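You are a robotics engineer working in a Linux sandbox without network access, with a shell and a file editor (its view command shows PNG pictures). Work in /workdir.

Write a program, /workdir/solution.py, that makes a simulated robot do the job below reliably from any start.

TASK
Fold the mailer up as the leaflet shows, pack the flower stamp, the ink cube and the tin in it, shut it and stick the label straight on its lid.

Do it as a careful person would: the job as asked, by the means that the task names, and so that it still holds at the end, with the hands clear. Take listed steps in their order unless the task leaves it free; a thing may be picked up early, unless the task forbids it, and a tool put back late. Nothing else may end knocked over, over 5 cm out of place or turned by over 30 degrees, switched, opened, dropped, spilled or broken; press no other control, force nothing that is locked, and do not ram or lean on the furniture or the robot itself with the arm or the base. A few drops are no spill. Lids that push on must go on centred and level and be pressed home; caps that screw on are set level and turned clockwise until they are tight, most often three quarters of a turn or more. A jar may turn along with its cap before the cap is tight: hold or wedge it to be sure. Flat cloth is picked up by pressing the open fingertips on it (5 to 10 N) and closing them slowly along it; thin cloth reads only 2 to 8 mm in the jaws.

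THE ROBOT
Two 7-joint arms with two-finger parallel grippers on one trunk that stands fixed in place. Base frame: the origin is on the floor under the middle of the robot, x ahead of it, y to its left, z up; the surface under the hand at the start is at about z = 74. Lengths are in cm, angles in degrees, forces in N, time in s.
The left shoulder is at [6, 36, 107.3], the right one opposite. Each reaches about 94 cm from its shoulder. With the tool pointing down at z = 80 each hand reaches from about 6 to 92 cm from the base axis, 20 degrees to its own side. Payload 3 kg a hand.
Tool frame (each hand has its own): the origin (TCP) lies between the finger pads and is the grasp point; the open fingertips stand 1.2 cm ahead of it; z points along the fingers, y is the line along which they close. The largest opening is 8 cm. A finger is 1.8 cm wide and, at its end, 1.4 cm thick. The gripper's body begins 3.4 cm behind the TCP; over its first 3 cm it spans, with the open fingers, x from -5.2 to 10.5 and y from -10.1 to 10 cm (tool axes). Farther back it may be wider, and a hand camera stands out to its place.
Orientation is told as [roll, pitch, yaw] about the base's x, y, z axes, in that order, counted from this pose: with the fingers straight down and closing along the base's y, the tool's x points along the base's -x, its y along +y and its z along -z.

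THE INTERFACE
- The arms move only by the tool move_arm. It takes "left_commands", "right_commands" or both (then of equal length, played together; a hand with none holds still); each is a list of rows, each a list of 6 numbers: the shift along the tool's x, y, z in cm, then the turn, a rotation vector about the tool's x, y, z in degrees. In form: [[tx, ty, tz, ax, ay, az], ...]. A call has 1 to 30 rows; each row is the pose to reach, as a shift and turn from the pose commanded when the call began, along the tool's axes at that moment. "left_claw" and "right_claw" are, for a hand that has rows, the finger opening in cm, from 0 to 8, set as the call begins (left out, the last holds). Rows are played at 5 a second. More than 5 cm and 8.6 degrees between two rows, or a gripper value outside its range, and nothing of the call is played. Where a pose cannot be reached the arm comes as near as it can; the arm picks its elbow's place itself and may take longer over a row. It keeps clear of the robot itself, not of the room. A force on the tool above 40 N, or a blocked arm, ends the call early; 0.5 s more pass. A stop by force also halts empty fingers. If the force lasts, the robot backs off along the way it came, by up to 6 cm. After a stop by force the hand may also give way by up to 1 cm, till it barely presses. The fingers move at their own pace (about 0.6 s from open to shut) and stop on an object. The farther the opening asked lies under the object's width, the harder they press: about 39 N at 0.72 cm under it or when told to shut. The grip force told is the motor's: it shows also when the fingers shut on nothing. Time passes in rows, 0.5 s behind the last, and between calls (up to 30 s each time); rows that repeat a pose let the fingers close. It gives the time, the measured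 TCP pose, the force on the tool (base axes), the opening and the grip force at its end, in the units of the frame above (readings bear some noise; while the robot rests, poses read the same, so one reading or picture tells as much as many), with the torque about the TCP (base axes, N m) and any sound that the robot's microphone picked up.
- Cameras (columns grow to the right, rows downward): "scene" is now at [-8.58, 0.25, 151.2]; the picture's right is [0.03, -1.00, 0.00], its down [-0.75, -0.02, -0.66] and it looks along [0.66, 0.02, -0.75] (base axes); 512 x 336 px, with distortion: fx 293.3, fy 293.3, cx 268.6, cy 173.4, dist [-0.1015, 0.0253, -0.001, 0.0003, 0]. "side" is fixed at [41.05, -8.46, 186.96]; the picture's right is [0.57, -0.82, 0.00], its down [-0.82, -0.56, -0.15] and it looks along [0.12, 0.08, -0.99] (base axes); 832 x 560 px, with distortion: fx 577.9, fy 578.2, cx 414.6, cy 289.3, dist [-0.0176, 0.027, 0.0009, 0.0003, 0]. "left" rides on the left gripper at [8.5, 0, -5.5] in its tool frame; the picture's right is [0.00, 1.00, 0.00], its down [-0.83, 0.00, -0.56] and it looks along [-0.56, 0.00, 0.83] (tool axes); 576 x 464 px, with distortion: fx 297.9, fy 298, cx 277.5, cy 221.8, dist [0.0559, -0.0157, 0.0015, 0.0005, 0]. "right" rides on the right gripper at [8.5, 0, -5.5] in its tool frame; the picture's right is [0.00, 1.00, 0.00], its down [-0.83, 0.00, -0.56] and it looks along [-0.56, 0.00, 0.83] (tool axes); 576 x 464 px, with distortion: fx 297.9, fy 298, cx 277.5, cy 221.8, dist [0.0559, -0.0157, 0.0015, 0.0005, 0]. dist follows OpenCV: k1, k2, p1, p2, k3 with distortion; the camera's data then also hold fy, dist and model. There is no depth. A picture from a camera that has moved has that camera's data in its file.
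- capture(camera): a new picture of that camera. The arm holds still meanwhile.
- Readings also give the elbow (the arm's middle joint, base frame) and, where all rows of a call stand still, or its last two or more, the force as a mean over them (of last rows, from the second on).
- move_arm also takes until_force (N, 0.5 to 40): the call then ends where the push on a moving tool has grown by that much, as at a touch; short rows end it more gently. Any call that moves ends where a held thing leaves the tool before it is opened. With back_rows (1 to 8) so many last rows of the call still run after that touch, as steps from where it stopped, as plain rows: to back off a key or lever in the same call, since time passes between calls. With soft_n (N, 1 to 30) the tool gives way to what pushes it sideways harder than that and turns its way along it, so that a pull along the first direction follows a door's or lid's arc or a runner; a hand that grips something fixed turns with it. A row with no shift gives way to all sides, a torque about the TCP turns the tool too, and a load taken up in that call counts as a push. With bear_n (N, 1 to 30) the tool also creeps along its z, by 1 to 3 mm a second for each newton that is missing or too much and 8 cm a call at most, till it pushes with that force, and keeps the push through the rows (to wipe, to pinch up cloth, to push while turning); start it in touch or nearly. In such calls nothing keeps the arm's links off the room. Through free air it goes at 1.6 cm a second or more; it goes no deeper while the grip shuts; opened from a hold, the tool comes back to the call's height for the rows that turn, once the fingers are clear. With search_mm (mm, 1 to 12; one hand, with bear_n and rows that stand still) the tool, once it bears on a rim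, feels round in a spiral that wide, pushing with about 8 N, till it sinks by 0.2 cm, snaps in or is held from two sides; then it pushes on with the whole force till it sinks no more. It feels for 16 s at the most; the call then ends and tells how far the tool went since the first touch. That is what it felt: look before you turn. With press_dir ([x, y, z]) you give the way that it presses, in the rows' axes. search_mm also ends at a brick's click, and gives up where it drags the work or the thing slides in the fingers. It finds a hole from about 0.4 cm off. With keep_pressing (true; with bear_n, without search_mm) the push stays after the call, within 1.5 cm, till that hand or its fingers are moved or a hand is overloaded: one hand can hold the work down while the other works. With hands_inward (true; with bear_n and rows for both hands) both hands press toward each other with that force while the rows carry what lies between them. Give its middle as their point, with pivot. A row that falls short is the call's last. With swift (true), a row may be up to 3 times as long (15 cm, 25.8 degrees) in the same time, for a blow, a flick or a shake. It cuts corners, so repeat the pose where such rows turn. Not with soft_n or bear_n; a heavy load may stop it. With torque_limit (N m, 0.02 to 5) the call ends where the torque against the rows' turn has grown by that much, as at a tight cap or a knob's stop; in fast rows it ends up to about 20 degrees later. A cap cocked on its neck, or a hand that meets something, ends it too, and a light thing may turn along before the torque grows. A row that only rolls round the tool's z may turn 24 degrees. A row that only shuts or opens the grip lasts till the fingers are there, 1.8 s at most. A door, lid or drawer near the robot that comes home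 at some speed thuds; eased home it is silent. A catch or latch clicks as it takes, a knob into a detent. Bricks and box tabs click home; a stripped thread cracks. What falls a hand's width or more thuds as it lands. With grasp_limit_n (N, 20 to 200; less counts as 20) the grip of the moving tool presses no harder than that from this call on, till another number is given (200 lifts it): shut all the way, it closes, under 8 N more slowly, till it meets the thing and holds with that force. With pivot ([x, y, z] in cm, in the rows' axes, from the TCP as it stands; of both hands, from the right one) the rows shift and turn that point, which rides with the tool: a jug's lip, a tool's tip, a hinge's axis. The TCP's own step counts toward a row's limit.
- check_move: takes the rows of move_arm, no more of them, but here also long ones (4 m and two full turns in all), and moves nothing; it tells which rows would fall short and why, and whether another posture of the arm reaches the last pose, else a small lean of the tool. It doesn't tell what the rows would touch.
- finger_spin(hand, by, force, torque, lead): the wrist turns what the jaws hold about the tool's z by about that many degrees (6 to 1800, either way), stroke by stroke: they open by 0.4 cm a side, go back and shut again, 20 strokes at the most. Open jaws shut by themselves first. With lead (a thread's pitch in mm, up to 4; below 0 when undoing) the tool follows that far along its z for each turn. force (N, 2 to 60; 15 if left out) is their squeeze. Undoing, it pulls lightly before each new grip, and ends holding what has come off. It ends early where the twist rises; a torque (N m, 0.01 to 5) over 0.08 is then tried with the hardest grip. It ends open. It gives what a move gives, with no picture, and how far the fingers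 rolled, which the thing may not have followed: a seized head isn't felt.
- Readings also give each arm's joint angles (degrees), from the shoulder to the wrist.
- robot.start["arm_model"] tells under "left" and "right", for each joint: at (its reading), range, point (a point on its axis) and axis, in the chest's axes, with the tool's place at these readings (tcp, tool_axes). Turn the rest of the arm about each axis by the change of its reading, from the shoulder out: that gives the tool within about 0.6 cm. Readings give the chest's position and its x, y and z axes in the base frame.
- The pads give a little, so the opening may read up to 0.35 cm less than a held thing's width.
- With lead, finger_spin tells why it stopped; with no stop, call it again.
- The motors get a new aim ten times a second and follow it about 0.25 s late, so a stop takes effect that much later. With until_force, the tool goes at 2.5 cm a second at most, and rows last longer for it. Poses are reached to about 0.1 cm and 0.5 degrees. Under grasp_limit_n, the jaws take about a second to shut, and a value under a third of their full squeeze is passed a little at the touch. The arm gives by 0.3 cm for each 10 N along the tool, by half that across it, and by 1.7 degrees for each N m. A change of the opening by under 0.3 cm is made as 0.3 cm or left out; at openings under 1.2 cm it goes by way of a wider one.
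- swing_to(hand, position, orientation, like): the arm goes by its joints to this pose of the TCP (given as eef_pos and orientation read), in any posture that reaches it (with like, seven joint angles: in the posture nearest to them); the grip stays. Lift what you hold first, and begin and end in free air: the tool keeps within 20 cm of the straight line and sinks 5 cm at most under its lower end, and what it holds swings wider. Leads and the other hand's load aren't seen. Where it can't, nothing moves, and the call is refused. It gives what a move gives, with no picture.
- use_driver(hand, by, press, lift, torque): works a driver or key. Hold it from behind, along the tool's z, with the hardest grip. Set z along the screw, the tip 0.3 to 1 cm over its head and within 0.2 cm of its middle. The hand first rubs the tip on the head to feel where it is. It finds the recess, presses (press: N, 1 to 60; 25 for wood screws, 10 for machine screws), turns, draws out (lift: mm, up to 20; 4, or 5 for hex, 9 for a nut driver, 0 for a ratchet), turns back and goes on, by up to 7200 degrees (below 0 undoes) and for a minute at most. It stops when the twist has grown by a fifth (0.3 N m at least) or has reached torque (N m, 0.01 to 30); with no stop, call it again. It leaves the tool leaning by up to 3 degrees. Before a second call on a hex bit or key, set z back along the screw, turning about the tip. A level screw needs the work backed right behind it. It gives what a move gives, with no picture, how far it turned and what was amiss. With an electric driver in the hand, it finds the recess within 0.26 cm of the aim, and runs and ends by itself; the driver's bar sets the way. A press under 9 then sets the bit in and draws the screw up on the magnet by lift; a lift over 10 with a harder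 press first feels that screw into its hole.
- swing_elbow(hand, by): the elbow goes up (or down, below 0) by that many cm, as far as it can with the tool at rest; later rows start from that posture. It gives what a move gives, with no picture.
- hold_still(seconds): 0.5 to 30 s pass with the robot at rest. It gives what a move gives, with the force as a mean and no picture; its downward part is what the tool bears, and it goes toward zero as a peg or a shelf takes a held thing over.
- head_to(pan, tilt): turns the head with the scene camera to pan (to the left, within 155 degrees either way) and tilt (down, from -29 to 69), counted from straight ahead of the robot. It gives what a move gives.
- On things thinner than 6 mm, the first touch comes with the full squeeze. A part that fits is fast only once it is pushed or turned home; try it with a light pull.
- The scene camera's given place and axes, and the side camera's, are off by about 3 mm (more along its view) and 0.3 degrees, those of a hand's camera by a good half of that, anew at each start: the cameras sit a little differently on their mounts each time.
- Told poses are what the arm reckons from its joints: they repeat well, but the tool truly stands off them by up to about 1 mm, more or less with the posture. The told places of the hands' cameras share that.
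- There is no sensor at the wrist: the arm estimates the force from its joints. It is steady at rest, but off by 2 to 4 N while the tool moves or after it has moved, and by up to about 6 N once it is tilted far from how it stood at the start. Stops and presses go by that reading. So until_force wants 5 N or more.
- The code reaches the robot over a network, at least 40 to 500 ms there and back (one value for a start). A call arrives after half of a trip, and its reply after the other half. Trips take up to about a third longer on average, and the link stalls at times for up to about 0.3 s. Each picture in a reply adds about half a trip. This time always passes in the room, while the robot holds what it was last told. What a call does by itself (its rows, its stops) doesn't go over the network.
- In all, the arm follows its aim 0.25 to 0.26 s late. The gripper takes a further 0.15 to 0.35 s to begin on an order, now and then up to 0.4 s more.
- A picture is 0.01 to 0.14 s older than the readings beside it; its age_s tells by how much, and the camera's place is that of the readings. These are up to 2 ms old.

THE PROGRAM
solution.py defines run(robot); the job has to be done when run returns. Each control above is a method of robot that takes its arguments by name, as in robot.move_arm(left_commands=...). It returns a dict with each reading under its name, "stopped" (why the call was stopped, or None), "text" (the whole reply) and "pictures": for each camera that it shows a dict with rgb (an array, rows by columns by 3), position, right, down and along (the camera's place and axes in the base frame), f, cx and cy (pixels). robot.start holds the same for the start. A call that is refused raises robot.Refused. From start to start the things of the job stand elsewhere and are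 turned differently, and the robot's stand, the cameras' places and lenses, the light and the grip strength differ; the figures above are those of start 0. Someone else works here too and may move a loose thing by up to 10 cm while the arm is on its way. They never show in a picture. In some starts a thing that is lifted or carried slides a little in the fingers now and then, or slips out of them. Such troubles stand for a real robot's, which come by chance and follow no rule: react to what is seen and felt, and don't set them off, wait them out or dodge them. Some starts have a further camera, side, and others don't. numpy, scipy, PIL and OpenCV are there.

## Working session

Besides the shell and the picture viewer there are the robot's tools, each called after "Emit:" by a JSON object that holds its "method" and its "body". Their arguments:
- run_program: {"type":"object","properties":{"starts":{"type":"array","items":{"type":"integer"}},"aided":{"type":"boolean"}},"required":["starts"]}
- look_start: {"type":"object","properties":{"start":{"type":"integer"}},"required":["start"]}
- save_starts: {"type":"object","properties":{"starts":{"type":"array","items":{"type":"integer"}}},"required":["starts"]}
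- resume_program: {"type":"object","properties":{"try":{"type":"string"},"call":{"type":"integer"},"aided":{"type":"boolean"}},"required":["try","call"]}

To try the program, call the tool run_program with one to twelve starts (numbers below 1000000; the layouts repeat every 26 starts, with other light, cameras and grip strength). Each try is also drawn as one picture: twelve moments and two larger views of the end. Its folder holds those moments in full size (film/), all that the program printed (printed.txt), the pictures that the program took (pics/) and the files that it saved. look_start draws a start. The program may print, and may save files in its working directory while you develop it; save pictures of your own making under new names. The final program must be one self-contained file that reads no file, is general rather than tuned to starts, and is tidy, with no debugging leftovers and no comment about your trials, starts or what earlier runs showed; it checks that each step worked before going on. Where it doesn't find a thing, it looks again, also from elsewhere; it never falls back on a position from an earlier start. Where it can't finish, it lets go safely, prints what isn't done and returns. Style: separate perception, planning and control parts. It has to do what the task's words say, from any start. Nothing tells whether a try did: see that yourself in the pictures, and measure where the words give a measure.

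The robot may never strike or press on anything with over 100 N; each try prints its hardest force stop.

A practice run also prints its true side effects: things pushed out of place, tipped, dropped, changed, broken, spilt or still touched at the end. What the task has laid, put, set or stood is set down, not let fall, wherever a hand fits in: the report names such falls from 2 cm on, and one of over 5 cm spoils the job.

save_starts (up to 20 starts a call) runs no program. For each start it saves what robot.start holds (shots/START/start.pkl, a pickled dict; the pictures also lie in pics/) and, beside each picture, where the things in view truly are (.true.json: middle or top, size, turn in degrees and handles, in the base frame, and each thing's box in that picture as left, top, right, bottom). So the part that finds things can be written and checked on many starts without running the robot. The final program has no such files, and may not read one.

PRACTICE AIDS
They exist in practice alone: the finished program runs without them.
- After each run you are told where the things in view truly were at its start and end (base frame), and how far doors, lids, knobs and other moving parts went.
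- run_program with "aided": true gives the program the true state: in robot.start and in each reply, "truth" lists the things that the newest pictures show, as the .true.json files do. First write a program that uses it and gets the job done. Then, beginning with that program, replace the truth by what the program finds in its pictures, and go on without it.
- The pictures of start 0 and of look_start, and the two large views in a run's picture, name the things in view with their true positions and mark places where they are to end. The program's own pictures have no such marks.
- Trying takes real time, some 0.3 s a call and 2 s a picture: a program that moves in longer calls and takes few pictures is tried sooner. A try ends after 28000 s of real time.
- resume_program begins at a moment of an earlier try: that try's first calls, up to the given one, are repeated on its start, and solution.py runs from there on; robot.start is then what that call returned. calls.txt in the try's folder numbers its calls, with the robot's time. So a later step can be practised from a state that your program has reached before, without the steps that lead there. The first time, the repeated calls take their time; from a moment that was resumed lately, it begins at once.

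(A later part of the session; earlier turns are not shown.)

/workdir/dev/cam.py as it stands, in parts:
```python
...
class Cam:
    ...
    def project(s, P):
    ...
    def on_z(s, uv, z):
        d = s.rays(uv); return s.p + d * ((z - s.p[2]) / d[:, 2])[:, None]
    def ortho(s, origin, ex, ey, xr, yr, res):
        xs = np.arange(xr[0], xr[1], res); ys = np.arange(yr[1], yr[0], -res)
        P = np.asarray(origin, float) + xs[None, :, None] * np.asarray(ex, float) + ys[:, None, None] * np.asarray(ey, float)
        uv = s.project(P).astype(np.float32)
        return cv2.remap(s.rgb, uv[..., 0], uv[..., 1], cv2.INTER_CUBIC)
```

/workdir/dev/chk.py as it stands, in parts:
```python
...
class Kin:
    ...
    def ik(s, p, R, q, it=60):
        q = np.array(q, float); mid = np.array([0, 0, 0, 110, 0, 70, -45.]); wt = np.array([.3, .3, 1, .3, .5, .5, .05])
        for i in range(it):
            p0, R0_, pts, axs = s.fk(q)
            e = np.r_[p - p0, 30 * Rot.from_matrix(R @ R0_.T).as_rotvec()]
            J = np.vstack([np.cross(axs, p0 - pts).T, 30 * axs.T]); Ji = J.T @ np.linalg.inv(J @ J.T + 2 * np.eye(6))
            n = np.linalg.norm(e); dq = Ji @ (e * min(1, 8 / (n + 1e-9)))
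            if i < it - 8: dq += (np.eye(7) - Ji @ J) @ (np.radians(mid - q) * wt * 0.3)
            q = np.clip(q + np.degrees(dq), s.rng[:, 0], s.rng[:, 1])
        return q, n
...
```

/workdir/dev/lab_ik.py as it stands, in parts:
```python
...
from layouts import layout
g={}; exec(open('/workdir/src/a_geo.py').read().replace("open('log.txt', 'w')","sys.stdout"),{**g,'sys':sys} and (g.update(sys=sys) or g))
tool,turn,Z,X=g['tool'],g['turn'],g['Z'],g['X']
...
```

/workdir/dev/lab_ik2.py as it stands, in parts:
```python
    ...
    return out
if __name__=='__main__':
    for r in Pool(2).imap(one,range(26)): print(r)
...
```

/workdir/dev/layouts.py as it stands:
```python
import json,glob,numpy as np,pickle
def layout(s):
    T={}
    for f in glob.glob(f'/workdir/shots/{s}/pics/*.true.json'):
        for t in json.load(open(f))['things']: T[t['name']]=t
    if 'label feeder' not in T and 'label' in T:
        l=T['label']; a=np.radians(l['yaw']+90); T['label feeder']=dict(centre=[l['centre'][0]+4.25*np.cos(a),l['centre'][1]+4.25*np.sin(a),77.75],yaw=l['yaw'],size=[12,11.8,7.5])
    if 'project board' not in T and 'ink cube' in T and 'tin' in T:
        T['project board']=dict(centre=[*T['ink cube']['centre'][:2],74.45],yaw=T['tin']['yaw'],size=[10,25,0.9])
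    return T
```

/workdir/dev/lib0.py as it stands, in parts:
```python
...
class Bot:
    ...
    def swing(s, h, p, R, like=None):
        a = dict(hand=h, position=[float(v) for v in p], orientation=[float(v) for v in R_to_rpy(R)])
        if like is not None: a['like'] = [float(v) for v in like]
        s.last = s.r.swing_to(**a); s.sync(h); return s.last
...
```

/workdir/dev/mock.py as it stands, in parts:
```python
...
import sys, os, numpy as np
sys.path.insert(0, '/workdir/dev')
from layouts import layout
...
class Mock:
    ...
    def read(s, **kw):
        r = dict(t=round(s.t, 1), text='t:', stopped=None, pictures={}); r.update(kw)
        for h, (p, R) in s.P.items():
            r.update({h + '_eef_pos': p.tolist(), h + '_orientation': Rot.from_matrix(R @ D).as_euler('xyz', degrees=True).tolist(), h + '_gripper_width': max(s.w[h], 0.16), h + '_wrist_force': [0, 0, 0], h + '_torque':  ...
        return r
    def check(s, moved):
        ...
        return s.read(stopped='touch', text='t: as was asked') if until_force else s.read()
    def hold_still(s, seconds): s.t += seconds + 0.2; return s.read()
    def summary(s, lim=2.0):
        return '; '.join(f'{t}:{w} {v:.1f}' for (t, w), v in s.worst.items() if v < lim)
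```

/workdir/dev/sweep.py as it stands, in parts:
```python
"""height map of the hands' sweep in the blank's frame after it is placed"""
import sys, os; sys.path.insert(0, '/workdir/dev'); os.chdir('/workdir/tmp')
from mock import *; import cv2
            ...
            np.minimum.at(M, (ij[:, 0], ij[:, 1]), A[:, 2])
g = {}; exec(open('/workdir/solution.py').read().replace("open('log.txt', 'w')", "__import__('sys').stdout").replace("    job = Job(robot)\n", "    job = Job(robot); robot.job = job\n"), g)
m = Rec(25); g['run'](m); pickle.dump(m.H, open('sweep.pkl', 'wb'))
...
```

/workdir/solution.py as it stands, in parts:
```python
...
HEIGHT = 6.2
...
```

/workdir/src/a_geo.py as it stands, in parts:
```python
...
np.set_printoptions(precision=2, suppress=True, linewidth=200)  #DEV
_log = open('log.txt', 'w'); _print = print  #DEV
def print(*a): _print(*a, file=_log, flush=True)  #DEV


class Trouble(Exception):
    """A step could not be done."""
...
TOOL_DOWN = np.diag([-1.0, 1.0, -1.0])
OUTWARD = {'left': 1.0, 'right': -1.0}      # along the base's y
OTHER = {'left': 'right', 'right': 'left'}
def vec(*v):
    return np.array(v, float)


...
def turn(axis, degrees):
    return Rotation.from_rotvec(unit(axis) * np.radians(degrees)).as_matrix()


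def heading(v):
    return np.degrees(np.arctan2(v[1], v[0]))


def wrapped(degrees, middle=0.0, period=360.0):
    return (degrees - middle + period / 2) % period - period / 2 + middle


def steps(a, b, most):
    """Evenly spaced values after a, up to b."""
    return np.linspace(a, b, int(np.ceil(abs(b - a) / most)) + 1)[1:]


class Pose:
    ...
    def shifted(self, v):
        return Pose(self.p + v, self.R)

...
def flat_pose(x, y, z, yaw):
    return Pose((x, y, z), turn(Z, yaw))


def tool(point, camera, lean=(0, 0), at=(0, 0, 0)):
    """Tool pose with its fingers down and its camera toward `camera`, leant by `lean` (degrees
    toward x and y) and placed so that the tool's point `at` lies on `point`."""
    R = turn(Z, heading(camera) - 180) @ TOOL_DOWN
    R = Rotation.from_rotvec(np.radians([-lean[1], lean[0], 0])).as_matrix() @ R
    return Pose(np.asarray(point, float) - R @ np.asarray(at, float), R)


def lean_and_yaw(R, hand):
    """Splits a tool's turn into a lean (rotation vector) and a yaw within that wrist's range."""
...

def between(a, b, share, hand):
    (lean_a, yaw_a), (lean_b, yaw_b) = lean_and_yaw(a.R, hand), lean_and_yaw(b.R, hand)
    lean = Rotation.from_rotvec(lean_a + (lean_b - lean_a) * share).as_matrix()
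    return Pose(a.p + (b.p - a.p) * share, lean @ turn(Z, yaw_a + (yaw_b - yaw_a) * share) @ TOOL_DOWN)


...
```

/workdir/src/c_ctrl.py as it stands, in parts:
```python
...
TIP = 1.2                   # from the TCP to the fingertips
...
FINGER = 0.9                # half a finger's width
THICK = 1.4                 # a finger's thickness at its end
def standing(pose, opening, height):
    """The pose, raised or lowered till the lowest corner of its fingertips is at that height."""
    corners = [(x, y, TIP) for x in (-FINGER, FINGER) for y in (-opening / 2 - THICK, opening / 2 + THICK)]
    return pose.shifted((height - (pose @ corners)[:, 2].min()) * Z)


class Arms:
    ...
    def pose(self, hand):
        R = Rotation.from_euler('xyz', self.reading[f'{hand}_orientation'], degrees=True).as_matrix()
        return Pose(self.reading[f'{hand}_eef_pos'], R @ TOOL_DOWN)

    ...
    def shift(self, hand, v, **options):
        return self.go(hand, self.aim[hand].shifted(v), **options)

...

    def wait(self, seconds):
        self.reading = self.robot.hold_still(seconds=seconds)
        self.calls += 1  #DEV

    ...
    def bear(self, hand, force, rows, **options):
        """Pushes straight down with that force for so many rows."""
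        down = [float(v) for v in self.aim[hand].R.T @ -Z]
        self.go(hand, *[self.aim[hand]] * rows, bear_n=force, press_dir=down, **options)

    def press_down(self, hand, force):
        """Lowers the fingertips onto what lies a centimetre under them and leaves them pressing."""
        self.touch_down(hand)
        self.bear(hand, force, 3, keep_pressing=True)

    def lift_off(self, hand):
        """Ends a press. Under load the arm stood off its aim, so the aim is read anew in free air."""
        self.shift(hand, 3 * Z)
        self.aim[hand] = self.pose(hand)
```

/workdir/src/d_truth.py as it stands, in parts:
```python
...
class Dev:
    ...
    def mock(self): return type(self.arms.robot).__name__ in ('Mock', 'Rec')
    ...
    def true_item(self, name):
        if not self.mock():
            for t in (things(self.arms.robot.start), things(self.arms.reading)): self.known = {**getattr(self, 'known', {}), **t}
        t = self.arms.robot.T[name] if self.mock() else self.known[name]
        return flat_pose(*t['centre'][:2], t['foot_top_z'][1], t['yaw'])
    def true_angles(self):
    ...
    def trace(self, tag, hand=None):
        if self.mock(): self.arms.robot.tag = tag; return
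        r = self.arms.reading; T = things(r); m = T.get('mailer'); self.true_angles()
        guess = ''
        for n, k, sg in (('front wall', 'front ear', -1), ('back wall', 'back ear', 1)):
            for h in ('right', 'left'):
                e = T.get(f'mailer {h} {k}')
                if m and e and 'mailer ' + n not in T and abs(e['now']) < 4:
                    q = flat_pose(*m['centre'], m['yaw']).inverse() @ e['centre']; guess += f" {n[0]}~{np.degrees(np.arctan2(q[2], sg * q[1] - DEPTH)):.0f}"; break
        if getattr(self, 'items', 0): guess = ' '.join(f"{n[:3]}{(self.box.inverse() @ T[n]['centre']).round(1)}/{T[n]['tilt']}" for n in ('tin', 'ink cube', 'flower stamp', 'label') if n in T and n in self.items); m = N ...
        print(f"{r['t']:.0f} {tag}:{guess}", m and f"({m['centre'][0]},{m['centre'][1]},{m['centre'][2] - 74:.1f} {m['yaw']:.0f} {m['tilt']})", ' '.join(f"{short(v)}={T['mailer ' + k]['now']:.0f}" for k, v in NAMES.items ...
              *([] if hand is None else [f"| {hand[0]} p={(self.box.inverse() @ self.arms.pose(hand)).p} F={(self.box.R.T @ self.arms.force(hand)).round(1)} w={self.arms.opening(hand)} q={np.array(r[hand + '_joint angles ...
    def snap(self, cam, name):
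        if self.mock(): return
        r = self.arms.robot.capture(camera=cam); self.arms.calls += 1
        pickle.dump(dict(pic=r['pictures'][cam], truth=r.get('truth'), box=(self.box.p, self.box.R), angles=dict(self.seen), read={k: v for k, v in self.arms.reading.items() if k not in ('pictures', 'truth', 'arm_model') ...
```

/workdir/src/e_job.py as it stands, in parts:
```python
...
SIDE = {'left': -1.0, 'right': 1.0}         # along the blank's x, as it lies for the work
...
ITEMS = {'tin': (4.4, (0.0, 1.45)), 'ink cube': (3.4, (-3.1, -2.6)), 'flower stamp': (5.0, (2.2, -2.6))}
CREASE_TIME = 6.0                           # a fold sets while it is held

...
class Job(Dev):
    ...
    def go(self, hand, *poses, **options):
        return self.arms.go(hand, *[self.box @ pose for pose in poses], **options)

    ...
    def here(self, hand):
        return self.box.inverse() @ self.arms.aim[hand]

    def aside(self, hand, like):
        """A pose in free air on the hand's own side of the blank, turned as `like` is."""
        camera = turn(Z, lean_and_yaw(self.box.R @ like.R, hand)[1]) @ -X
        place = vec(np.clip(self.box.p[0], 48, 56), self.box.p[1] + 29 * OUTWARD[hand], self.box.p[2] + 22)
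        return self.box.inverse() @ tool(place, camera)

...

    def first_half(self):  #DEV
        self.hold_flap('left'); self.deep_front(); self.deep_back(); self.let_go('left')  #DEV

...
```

```bash
cd /workdir && python3 - <<'E'
import re
p='src/a_geo.py'; s=open(p).read()
a=s.index('def between(')
s=s[:a]+'''def turn_between(a, b, hand):
    """Lean and yaw at a, and their changes on the way to b."""
    (lean_a, yaw_a), (lean_b, yaw_b) = lean_and_yaw(a.R, hand), lean_and_yaw(b.R, hand)
    short_way = wrapped(yaw_b - yaw_a)
    return lean_a, yaw_a, lean_b - lean_a, short_way if abs(short_way) < 20 else yaw_b - yaw_a


def between(a, b, share, hand):
    lean, yaw, more_lean, more_yaw = turn_between(a, b, hand)
    R = Rotation.from_rotvec(lean + more_lean * share).as_matrix() @ turn(Z, yaw + more_yaw * share) @ TOOL_DOWN
    return Pose(a.p + (b.p - a.p) * share, R)


def rows_needed(a, b, hand, step, swing):
    _, _, more_lean, more_yaw = turn_between(a, b, hand)
    angle = 1.05 * np.hypot(np.degrees(np.linalg.norm(more_lean)), more_yaw)
    return max(1, int(np.ceil(max(np.linalg.norm(b.p - a.p) / step, angle / swing) - 1e-6)))
'''
open(p,'w').write(s)
p='src/c_ctrl.py'; s=open(p).read()
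s=s.replace('''    def wait(self, seconds):''','''    def swing(self, hand, pose, like):
        """Goes to a pose in free air, in the posture nearest to these joint angles. Returns whether it could."""
        angles = Rotation.from_matrix(pose.R @ TOOL_DOWN).as_euler('xyz', degrees=True)
        try:
            self.reading = self.robot.swing_to(hand=hand, position=pose.p.tolist(), orientation=angles.tolist(),
                                               like=[float(angle) for angle in like])
        except self.robot.Refused as e:
            print('   refused', str(e)[:300])  #DEV
            return False
        self.calls += 1  #DEV
        print('   swung', self.reading['t'], self.reading['stopped'], self.reading[hand + '_joint angles'])  #DEV
        self.aim[hand] = self.pose(hand)
        return not self.reading['stopped']

    def wait(self, seconds):''')
open(p,'w').write(s)
p='src/e_job.py'; s=open(p).read()
s=s.replace('''    def first_half(self):  #DEV''','''    def take_label(self, label):
        """Pinches the label's free end from the front and peels it off the feeder. Returns the hand that has it."""
        arms, out = self.arms, -label.R[:, 1]
        wrist = label.p + 19 * out
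        hand = 'left' if np.linalg.norm(wrist[:2] - SHOULDER['left']) < 79.5 else 'right'

        def pinch(along, height):
            return label @ tool((0, along, height), -X, (0, -LABEL_LEAN), at=(0, 0, TIP))

        def peeled(length):
            return pinch(PEEL_BAR + length - (0.9 + length) * np.cos(np.radians(55)), (0.9 + length) * np.sin(np.radians(55)))

        flipped = wrapped(heading(SHOULDER['right'] - label.p[:2]) - heading(out)) < 3
        like = {'left': (60, 55, -4, 75, -65, 35, 15), 'right': (20, 22, -20, 138, 140, 28, -60) if flipped else (5, 20, 0, 140, -135, 30, -110)}[hand]
        if hand == 'left':
            arms.go('right', tool((50, -62, 108), -X))
        grip = pinch(-2.6, 0.2)
        arms.grip(hand, 2.6)
        if not arms.swing(hand, grip.shifted(2 * out + 14 * Z), like):
            raise Trouble('the label is out of reach')
        self.items = ['label']  #DEV
        self.trace('swung', hand)  #DEV
        arms.go(hand, grip.shifted(3 * out + 2 * Z), grip.shifted(2.5 * out), step=2.5)
        self.snap(hand, 'lab0')  #DEV
        arms.go(hand, grip, step=0.8)
        self.trace('at label', hand); self.snap(hand, 'lab1')  #DEV
        arms.go(hand, *[grip] * 4, claw=0)
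        self.trace('pinched', hand); self.snap(hand, 'lab2')  #DEV
        arms.go(hand, *[peeled(length) for length in steps(0, 3, 0.4)])
        self.trace('half peeled', hand); self.snap(hand, 'lab3')  #DEV
        arms.go(hand, *[peeled(length) for length in steps(3, 6.4, 0.4)])
        arms.shift(hand, 8 * Z, step=2)
        self.trace('peeled', hand); self.snap(hand, 'lab4'); self.snap('scene', 'lab5')  #DEV
        return hand

    def stick_label(self, hand, top=HEIGHT + 0.2, lean=LABEL_LEAN):
        """Lays the label on the lid from its far end on; the other hand pins it while the first lets go."""
        arms, other, free = self.arms, OTHER[hand], 6.7
        s, low = SIDE[other], THICK * np.sin(np.radians(lean)) + 0.25

        def held(height):
            reach = np.sqrt(free ** 2 - (1.08 * height) ** 2)
            return tool((LABEL_X, 4.0 - reach, top + height), -X, (0, -lean), at=(0, 0, TIP))

        def pressing(x, y):
            return standing(tool((LABEL_X + x, y, 0), Y, (s * 8, 20), at=(FINGER, 0, TIP)), 0, top + 1)

        like = {'left': (64, 20, -9, 135, -100, 33, 58), 'right': (47, 19, 3, 138, -105, 35, -123)}[hand]
        if lean < 30: like = (10, 10, 0, 130, 0, 40, 80 * OUTWARD[hand] + 10 * 0)  #DEV
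        if not arms.swing(hand, self.box @ held(6).shifted(8 * Z), like):
            raise Trouble('the lid is out of reach')
        self.go(hand, held(6).shifted(Z), step=2)
        self.trace('over lid', hand); self.snap(hand, 'lab6')  #DEV
        self.go(hand, *[held(height) for height in steps(6, 3.5, 0.3)])
        self.trace('3.5', hand); self.snap(hand, 'lab7')  #DEV
        self.go(hand, *[held(height) for height in steps(3.5, low, 0.3)])
        self.trace('laid', hand); self.snap(hand, 'lab8')  #DEV
        pin = pressing(0, 2.0)
        self.go(other, self.aside(other, pin), pin.shifted(vec(s * 12, 3, 6)), pin, claw=0)
        arms.press_down(other, 8)
        self.trace('pinned', other)  #DEV
        self.go(hand, *[held(low).shifted(0.45 * Z)] * 3, claw=1.2)
        self.trace('opened', hand); self.snap(hand, 'lab9')  #DEV
        self.go(hand, held(low).shifted(vec(0, -3.5, 0.45)), step=0.4)
        self.trace('drawn', hand); self.snap(hand, 'lab10')  #DEV
        self.go(hand, held(low).shifted(vec(0, -5, 4)), held(low).shifted(vec(0, -5, 4) + vec(-s * 22, 6, 10)))
        arms.bear(other, 7, 2)
        self.go(other, *[self.here(other).shifted(-d * Y) for d in steps(0, 5.5, 0.5)], bear_n=7)
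        self.trace('wiped', other)  #DEV
        arms.lift_off(other)
        self.go(other, self.here(other).shifted(8 * Z))
        self.trace('stuck', other); self.snap(other, 'lab11'); self.snap('scene', 'lab12')  #DEV

    def label(self, **options):  #DEV
        self.stick_label(self.take_label(self.true_item('label')), **options)  #DEV

    def first_half(self):  #DEV''')
s=s.replace('''CREASE_TIME = 6.0 ''','''SHOULDER = {'left': vec(6, 36), 'right': vec(6, -36)}
LABEL_LEAN = 52                             # as flat as the table lets the hand lie
LABEL_X = 2.0                               # the leaflet shows the label this far right of the lid's middle
PEEL_BAR = -1.7                             # where the label leaves the feeder, from the label's middle
CREASE_TIME = 6.0 ''')
open(p,'w').write(s)
p='src/d_truth.py'; s=open(p).read()
s=s.replace("return flat_pose(*t['centre'][:2], t['foot_top_z'][1], t['yaw'])","return flat_pose(*t['centre'][:2], t['centre'][2] if name == 'label' else t['foot_top_z'][1], t['yaw'])")
s=s.replace("""/{T[n]['tilt']}" for n in""","""/{T[n]['tilt']}/{wrapped(T[n]['yaw'] - self.box.yaw):.0f}" for n in""")
open(p,'w').write(s)
p='dev/mock.py'; s=open(p).read()
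s=s.replace("    def hold_still(","""    def swing_to(s, hand, position, orientation, like):
        s.P[hand] = (np.array(position), Rot.from_euler('xyz', orientation, degrees=True).as_matrix() @ D); q = np.array(like, float)
        s.K[hand].home = q; s.q[hand], e = s.K[hand].ik(*s.P[hand], q); s.t += 4; s.check([hand])
        return s.read()
    def hold_still(""")
open(p,'w').write(s)
p='dev/chk.py'; s=open(p).read()
s=s.replace("mid = np.array([0, 0, 0, 110, 0, 70, -45.]);","mid = getattr(s, 'home', np.array([0, 0, 0, 110, 0, 70, -45.]));")
open(p,'w').write(s)
E
cat > dev/labmock.py <<'E'
import sys, os; sys.path.insert(0, '/workdir/dev'); os.chdir('/workdir/tmp')
from mock import Mock
from multiprocessing import Pool
def one(n):
    g = {}; exec(open('/workdir/solution.py').read().replace("open('log.txt', 'w')", "open('/dev/null','w')"), g); g['STAGES']=['label']
    m = Mock(n); m.T['mailer'] = dict(centre=[45,2,74], yaw=-90); g['run'](m); return f"{n} t={m.t:.0f} {m.tag} " + m.summary(float(os.environ.get('LIM', 2)))
if __name__ == '__main__':
    for r in Pool(2).imap(one, [int(a) for a in sys.argv[1:]] or range(26)): print(r[:330])
E
./build label; OMP_NUM_THREADS=1 python3 dev/labmock.py
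```

```text
0 t=52 stuck swung:r.feeder 1.1; at label:r.feeder 0.8; pinched:r.feeder 0.9; laid:hands 1.0; pinned:hands 1.8; drawn:arms 1.9
1 t=55 stuck swung:l.feeder 1.1; at label:l.feeder 0.9; pinched:l.feeder 0.9; laid:hands 1.1; pinned:hands 1.8; drawn:arms 1.9
2 t=52 stuck swung:r.feeder 1.1; at label:r.feeder 0.9; pinched:r.feeder 1.0; laid:hands 1.0; pinned:hands 1.8; drawn:arms 1.8
3 t=52 stuck swung:r.feeder 1.1; at label:r.feeder 0.8; pinched:r.feeder 0.9; laid:hands 1.0; pinned:hands 1.8; drawn:arms 1.8
4 t=52 stuck :r.j5 1.2; swung:r.reach 0.3; swung:r.j5 0.0; swung:r.feeder 1.1; at label:r.reach 0.6; at label:r.j5 0.0; at label:r.feeder 0.8; pinched:r.reach 0.7; pinched:r.j5 0.0; pinched:r.feeder 0.9; half peeled:r.reach 1.3; half peeled:r.j5 0.0; laid:hands 1.0; pinned:hands 1.8; drawn:arms 1.9
5 t=52 stuck swung:r.feeder 1.1; at label:r.feeder 0.9; pinched:r.feeder 1.0; laid:hands 1.0; pinned:hands 1.8; drawn:arms 1.9
6 t=52 stuck swung:r.feeder 1.1; at label:r.feeder 0.8; pinched:r.feeder 0.9; laid:hands 1.0; pinned:hands 1.8; drawn:arms 1.8
7 t=55 stuck swung:l.feeder 1.1; at label:l.feeder 0.8; pinched:l.feeder 0.9; laid:hands 1.1; pinned:hands 1.8; drawn:arms 1.9
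8 t=55 stuck swung:l.feeder 1.1; at label:l.feeder 0.9; pinched:l.feeder 0.9; half peeled:l.reach 1.5; laid:hands 1.1; pinned:hands 1.8; drawn:arms 1.9
9 t=55 stuck swung:l.feeder 1.1; at label:l.feeder 0.8; pinched:l.feeder 0.9; laid:hands 1.1; pinned:hands 1.8; drawn:arms 1.9
10 t=55 stuck swung:l.feeder 1.1; at label:l.feeder 0.8; pinched:l.feeder 0.9; laid:hands 1.1; pinned:hands 1.8; drawn:arms 1.9
11 t=52 stuck swung:r.feeder 1.1; at label:r.feeder 0.9; pinched:r.feeder 1.0; laid:hands 1.0; pinned:hands 1.8; drawn:arms 1.8
12 t=52 stuck swung:r.feeder 1.1; at label:r.feeder 0.9; pinched:r.feeder 0.9; laid:hands 1.0; pinned:hands 1.8; drawn:arms 1.8
13 t=56 stuck swung:l.feeder 1.1; at label:l.feeder 0.9; pinched:l.feeder 1.0; laid:hands 1.1; pinned:hands 1.8; drawn:arms 1.9
14 t=55 stuck swung:l.feeder 1.1; at label:l.feeder 0.9; pinched:l.feeder 1.0; laid:hands 1.1; pinned:hands 1.8; drawn:arms 1.9
15 t=52 stuck swung:r.feeder 1.1; at label:r.feeder 0.8; pinched:r.feeder 0.9; laid:hands 1.0; pinned:hands 1.8; drawn:arms 1.9
16 t=56 stuck swung:l.feeder 1.1; at label:l.feeder 0.8; pinched:l.feeder 0.9; laid:hands 1.1; pinned:hands 1.8; drawn:arms 1.9
17 t=55 stuck swung:l.feeder 1.1; at label:l.feeder 0.8; pinched:l.feeder 0.9; laid:hands 1.1; pinned:hands 1.8; drawn:arms 1.9
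18 t=55 stuck swung:l.feeder 1.1; at label:l.feeder 0.9; pinched:l.feeder 1.0; laid:hands 1.1; pinned:hands 1.8; drawn:arms 1.9
19 t=52 stuck :r.j4 1.8; swung:r.j4 0.8; swung:r.feeder 1.1; at label:r.feeder 0.8; pinched:r.feeder 0.9; laid:hands 1.0; pinned:hands 1.8; drawn:arms 1.8
20 t=55 stuck swung:l.feeder 1.1; at label:l.feeder 0.8; pinched:l.feeder 0.9; laid:hands 1.1; pinned:hands 1.8; drawn:arms 1.9
21 t=55 stuck swung:l.feeder 1.1; at label:l.feeder 0.8; pinched:l.feeder 0.9; laid:hands 1.1; pinned:hands 1.8; drawn:arms 1.9
22 t=52 stuck swung:r.feeder 1.1; at label:r.feeder 0.8; pinched:r.feeder 0.9; laid:hands 1.0; pinned:hands 1.8; drawn:arms 1.8
23 t=55 stuck swung:l.feeder 1.1; at label:l.feeder 0.8; pinched:l.feeder 0.9; laid:hands 1.1; pinned:hands 1.8; drawn:arms 1.9
24 t=55 stuck swung:l.feeder 1.1; at label:l.feeder 0.8; pinched:l.feeder 0.9; laid:hands 1.1; pinned:hands 1.8; drawn:arms 1.9
25 t=52 stuck swung:r.feeder 1.1; at label:r.feeder 0.9; pinched:r.feeder 1.0; laid:hands 1.0; pinned:hands 1.8; drawn:arms 1.9
```

```bash
cd /workdir && python3 -c "
import sys; sys.path.insert(0,'dev')
from cam import *; import pickle
ims=[]
for s in (0,3,7,10,13,16,19,22,24):
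    d=pickle.load(open(f'shots/{s}/start.pkl','rb')); c=Cam(d['pictures']['scene'])
    im=c.ortho([0,0,74],[0,-1,0],[1,0,0],(-70,70),(12,112),0.333)[...,::-1].copy()
    for x in range(20,101,20):
        for y in range(-60,61,20): cv2.circle(im,(int((-y+70)*3),int((112-x)*3)),2,(255,0,0),-1)
    cv2.putText(im,str(s),(5,20),0,0.7,(0,255,255),2); ims.append(im)
cv2.imwrite('tmp/a.png',np.vstack([np.hstack(ims[i:i+3]) for i in range(0,9,3)]))"
```

```text
(no output)
```

View /workdir/tmp/a.png

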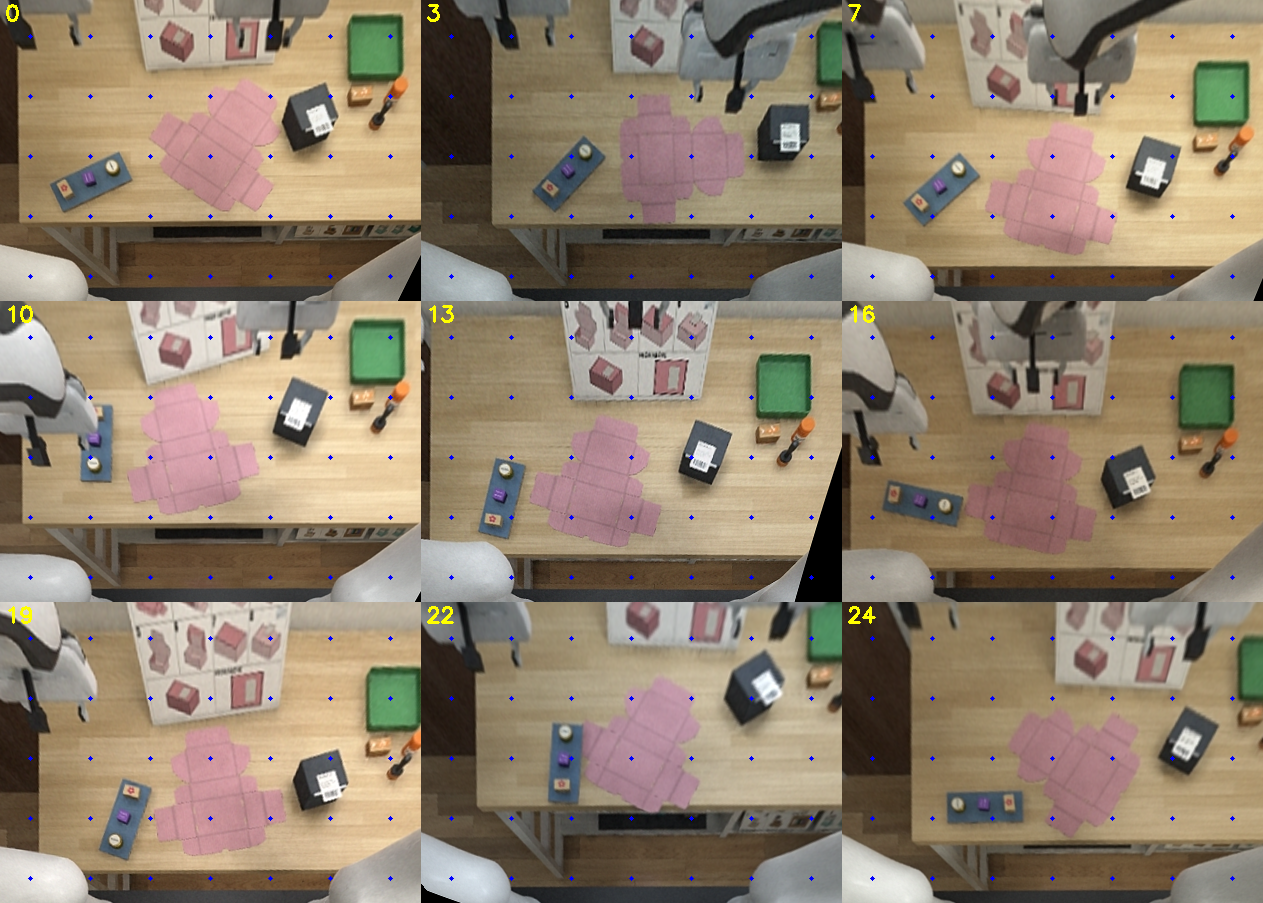

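```bash
cd /workdir && cat > dev/stats.py <<'E'
import sys; sys.path.insert(0,'dev')
from cam import *; import pickle, json
from layouts import layout
def chroma(rgb):
    L=100*np.log(cv2.GaussianBlur(rgb.astype(np.float32),(0,0),0.6)+4)
    return np.stack([L[...,0]-L[...,1],L[...,2]-L[...,1],L[...,1]],-1)
R={}
for s in range(26):
    d=pickle.load(open(f'shots/{s}/start.pkl','rb')); T=layout(s)
    for cam in ('scene','left','right'):
        c=Cam(d['pictures'][cam]); C=chroma(c.rgb); seen={t['name'] for t in json.load(open(f'shots/{s}/pics/000_{cam}.true.json'))['things']}
        h,w=C.shape[:2]; uv=np.mgrid[0:w:4,0:h:4].reshape(2,-1).T; P=c.on_z(uv,74); ok=(P[:,0]>45)&(P[:,0]<85)&(abs(P[:,1])<50)
        v=C[uv[ok,1],uv[ok,0]]; k=(v[:,0]-v[:,1]>20)&(v[:,0]+v[:,1]<5)
        if k.sum()<50: continue
        wood=np.median(v[k],0); R.setdefault(('wood',cam=='scene'),[]).append(wood)
        def at(name,tag,pts,z=None):
            if name not in seen: return
            t=T[name]; a=np.radians(t['yaw']); M=np.array([[np.cos(a),-np.sin(a)],[np.sin(a),np.cos(a)]])
            Q=np.column_stack([np.array(pts)@M.T+t['centre'][:2],np.full(len(pts),z or t['foot_top_z'][1])]); q=c.project(Q).round().astype(int)
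            if (q<0).any() or (q[:,0]>=w).any() or (q[:,1]>=h).any(): return
            R.setdefault((tag,cam=='scene'),[]).append(np.median(C[q[:,1],q[:,0]],0)-wood)
        at('mailer','pink',[(0,0),(4,2),(-4,-2),(0,17),(3,9)])
        at('project board','board',[(4,0),(-4,0),(4,8),(-4,-8),(4,-8),(-4,8)])
        at('ink cube','cube',[(1.1,1.1),(-1.1,1.1),(1.1,-1.1),(-1.1,-1.1),(0,0)])
        at('tin','tin mid',[(0,0),(.7,.7),(-.7,-.7),(.7,-.7),(-.7,.7)]); at('tin','tin rim',[(1.95*np.cos(a),1.95*np.sin(a)) for a in np.arange(0,6.2,.5)])
        at('flower stamp','stamp',[(2,0),(-2,0),(2,1),(-2,-1),(2,-1),(-2,1)]); at('flower stamp','flower',[(.7*np.cos(a),.7*np.sin(a)) for a in np.arange(0,6.2,.5)])
        at('label','label',[(2.2,0),(-2.2,0),(2.2,1),(-2.2,1),(2,3)],81.5); at('label','feeder',[(4.5,3),(-4.5,3),(0,7),(3,7),(-3,7)],81.5)
for k,v in sorted(R.items()):
    v=np.array(v); print(k,len(v),'min',v.min(0).round(),'p10',np.percentile(v,10,axis=0).round(),'med',np.median(v,0).round(),'p90',np.percentile(v,90,axis=0).round(),'max',v.max(0).round())
E
python3 dev/stats.py; grep -i -E "cube|moved|someone" runs/05[01]_start25/printed.txt | head; grep -E "hover|to ink|gripped" runs/05[01]_start25/log.txt | cut -c1-220
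```

```text
('board', False) 12 min [-36.  40. -45.] p10 [-36.  40. -45.] med [-35.  42. -41.] p90 [-35.  43. -35.] max [-33.  43. -34.]
('board', True) 23 min [-35.  18. -64.] p10 [-34.  24. -53.] med [-31.  39. -48.] p90 [-14.  42. -42.] max [-11.  43. -36.]
('cube', False) 24 min [  6.  60. -68.] p10 [ 13.  80. -63.] med [ 18.  83. -57.] p90 [ 21.  88. -43.] max [ 22.  90. -36.]
('cube', True) 26 min [ -2.  69. -79.] p10 [  3.  71. -70.] med [ 11.  76. -60.] p90 [ 14.  80. -51.] max [ 16.  80. -42.]
('feeder', False) 18 min [-20.  24. -72.] p10 [-20.  28. -70.] med [-19.  31. -66.] p90 [-17.  32. -62.] max [-13.  33. -61.]
('feeder', True) 26 min [-20.  27. -65.] p10 [-20.  29. -64.] med [-19.  31. -59.] p90 [-17.  33. -52.] max [-16.  34. -44.]
('flower', False) 22 min [ 22.  11. -88.] p10 [ 27.  15. -70.] med [ 49.  34. -55.] p90 [ 61.  48. -19.] max [ 73.  56. -10.]
('flower', True) 26 min [  1.   3. -48.] p10 [  5.   4. -41.] med [ 20.  10. -28.] p90 [35. 15. -7.] max [38. 16.  5.]
('label', False) 18 min [-15.  20.  28.] p10 [-14.  20.  31.] med [-13.  24.  41.] p90 [-11.  25.  48.] max [-11.  26.  51.]
('label', True) 26 min [-15.  20.  22.] p10 [-14.  22.  28.] med [-13.  25.  44.] p90 [-11.  26.  54.] max [-9. 29. 57.]
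('pink', False) 20 min [ 15.  28. -28.] p10 [ 16.  28. -24.] med [ 17.  31. -18.] p90 [ 19.  32. -11.] max [19. 32. -8.]
('pink', True) 26 min [ 16.  27. -23.] p10 [ 16.  28. -21.] med [ 17.  30. -16.] p90 [18. 32. -2.] max [19. 32. -1.]
('stamp', False) 18 min [ -8.  -6. -24.] p10 [-2. -5. -3.] med [ 0. -3.  8.] p90 [ 1.  2. 14.] max [ 1.  8. 27.]
('stamp', True) 26 min [-11.  -0. -65.] p10 [ -7.   3. -30.] med [-3.  6. -7.] p90 [ 0. 12.  4.] max [ 1. 16.  7.]
('tin mid', False) 25 min [-13.  15.  20.] p10 [-13.  16.  22.] med [-11.  19.  30.] p90 [-11.  20.  41.] max [-10.  21.  44.]
('tin mid', True) 26 min [-12.   2.  -7.] p10 [-11.  10.   5.] med [-10.  16.  16.] p90 [-8. 18. 26.] max [-8. 20. 30.]
('tin rim', False) 24 min [-13. -43. -48.] p10 [ -9. -33. -36.] med [ -4. -21.   8.] p90 [ 2.  7. 36.] max [ 3. 18. 55.]
('tin rim', True) 26 min [-16.   7. -55.] p10 [-13.   8. -52.] med [-11.  14. -32.] p90 [ -9.  18. -22.] max [ -6.  23. -16.]
('wood', False) 52 min [  6. -34. 477.] p10 [  8. -31. 484.] med [ 11. -27. 502.] p90 [ 15. -21. 512.] max [ 17. -18. 528.]
('wood', True) 26 min [  8. -34. 484.] p10 [  9. -32. 489.] med [ 12. -28. 504.] p90 [ 15. -21. 521.] max [ 18. -19. 530.]
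runs/050_start25/log.txt:435 gripped: f~26 (43.6,1.7,0.1 -90 0) Lo=90 Lt=88 Li=91 Lbe=90 Rt=89 | l p=[-27.25   1.31   2.59] F=[0.3 0.1 2.1] w=4.25 q=[ 17  19  -4 154  12   6 -60]
runs/050_start25/log.txt:444 to ink cube: (43.6,1.7,0.1 -90 0) B=89 Lt=88 Li=91 Ro=90 Rt=89 Ri=90
runs/051_start25/log.txt:430 hover:tin[-27.3   1.3   1.7]/0 ink[-31.1   8.7   1.8]/0 flo[-35.   16.    1.8]/0 None 
runs/051_start25/log.txt:435 gripped:tin[-27.3   1.3   1.8]/0 ink[-31.1   8.7   1.8]/0 flo[-35.   16.    1.8]/0 None  | l p=[-27.3    1.36   2.59] F=[-0.7 -0.1  1.5] w=4.26 q=[ 17  19  -4 154  11   6 -60]
runs/051_start25/log.txt:444 to ink cube:tin[-0.1  1.4  1. ]/0 ink[-31.1   8.7   1.8]/0 flo[-35.   16.    1.8]/0 None 
runs/051_start25/log.txt:446 hover:tin[-0.1  1.5  1. ]/0 ink[-31.1   8.7   1.8]/0 flo[-35.   16.    1.8]/0 None 
```

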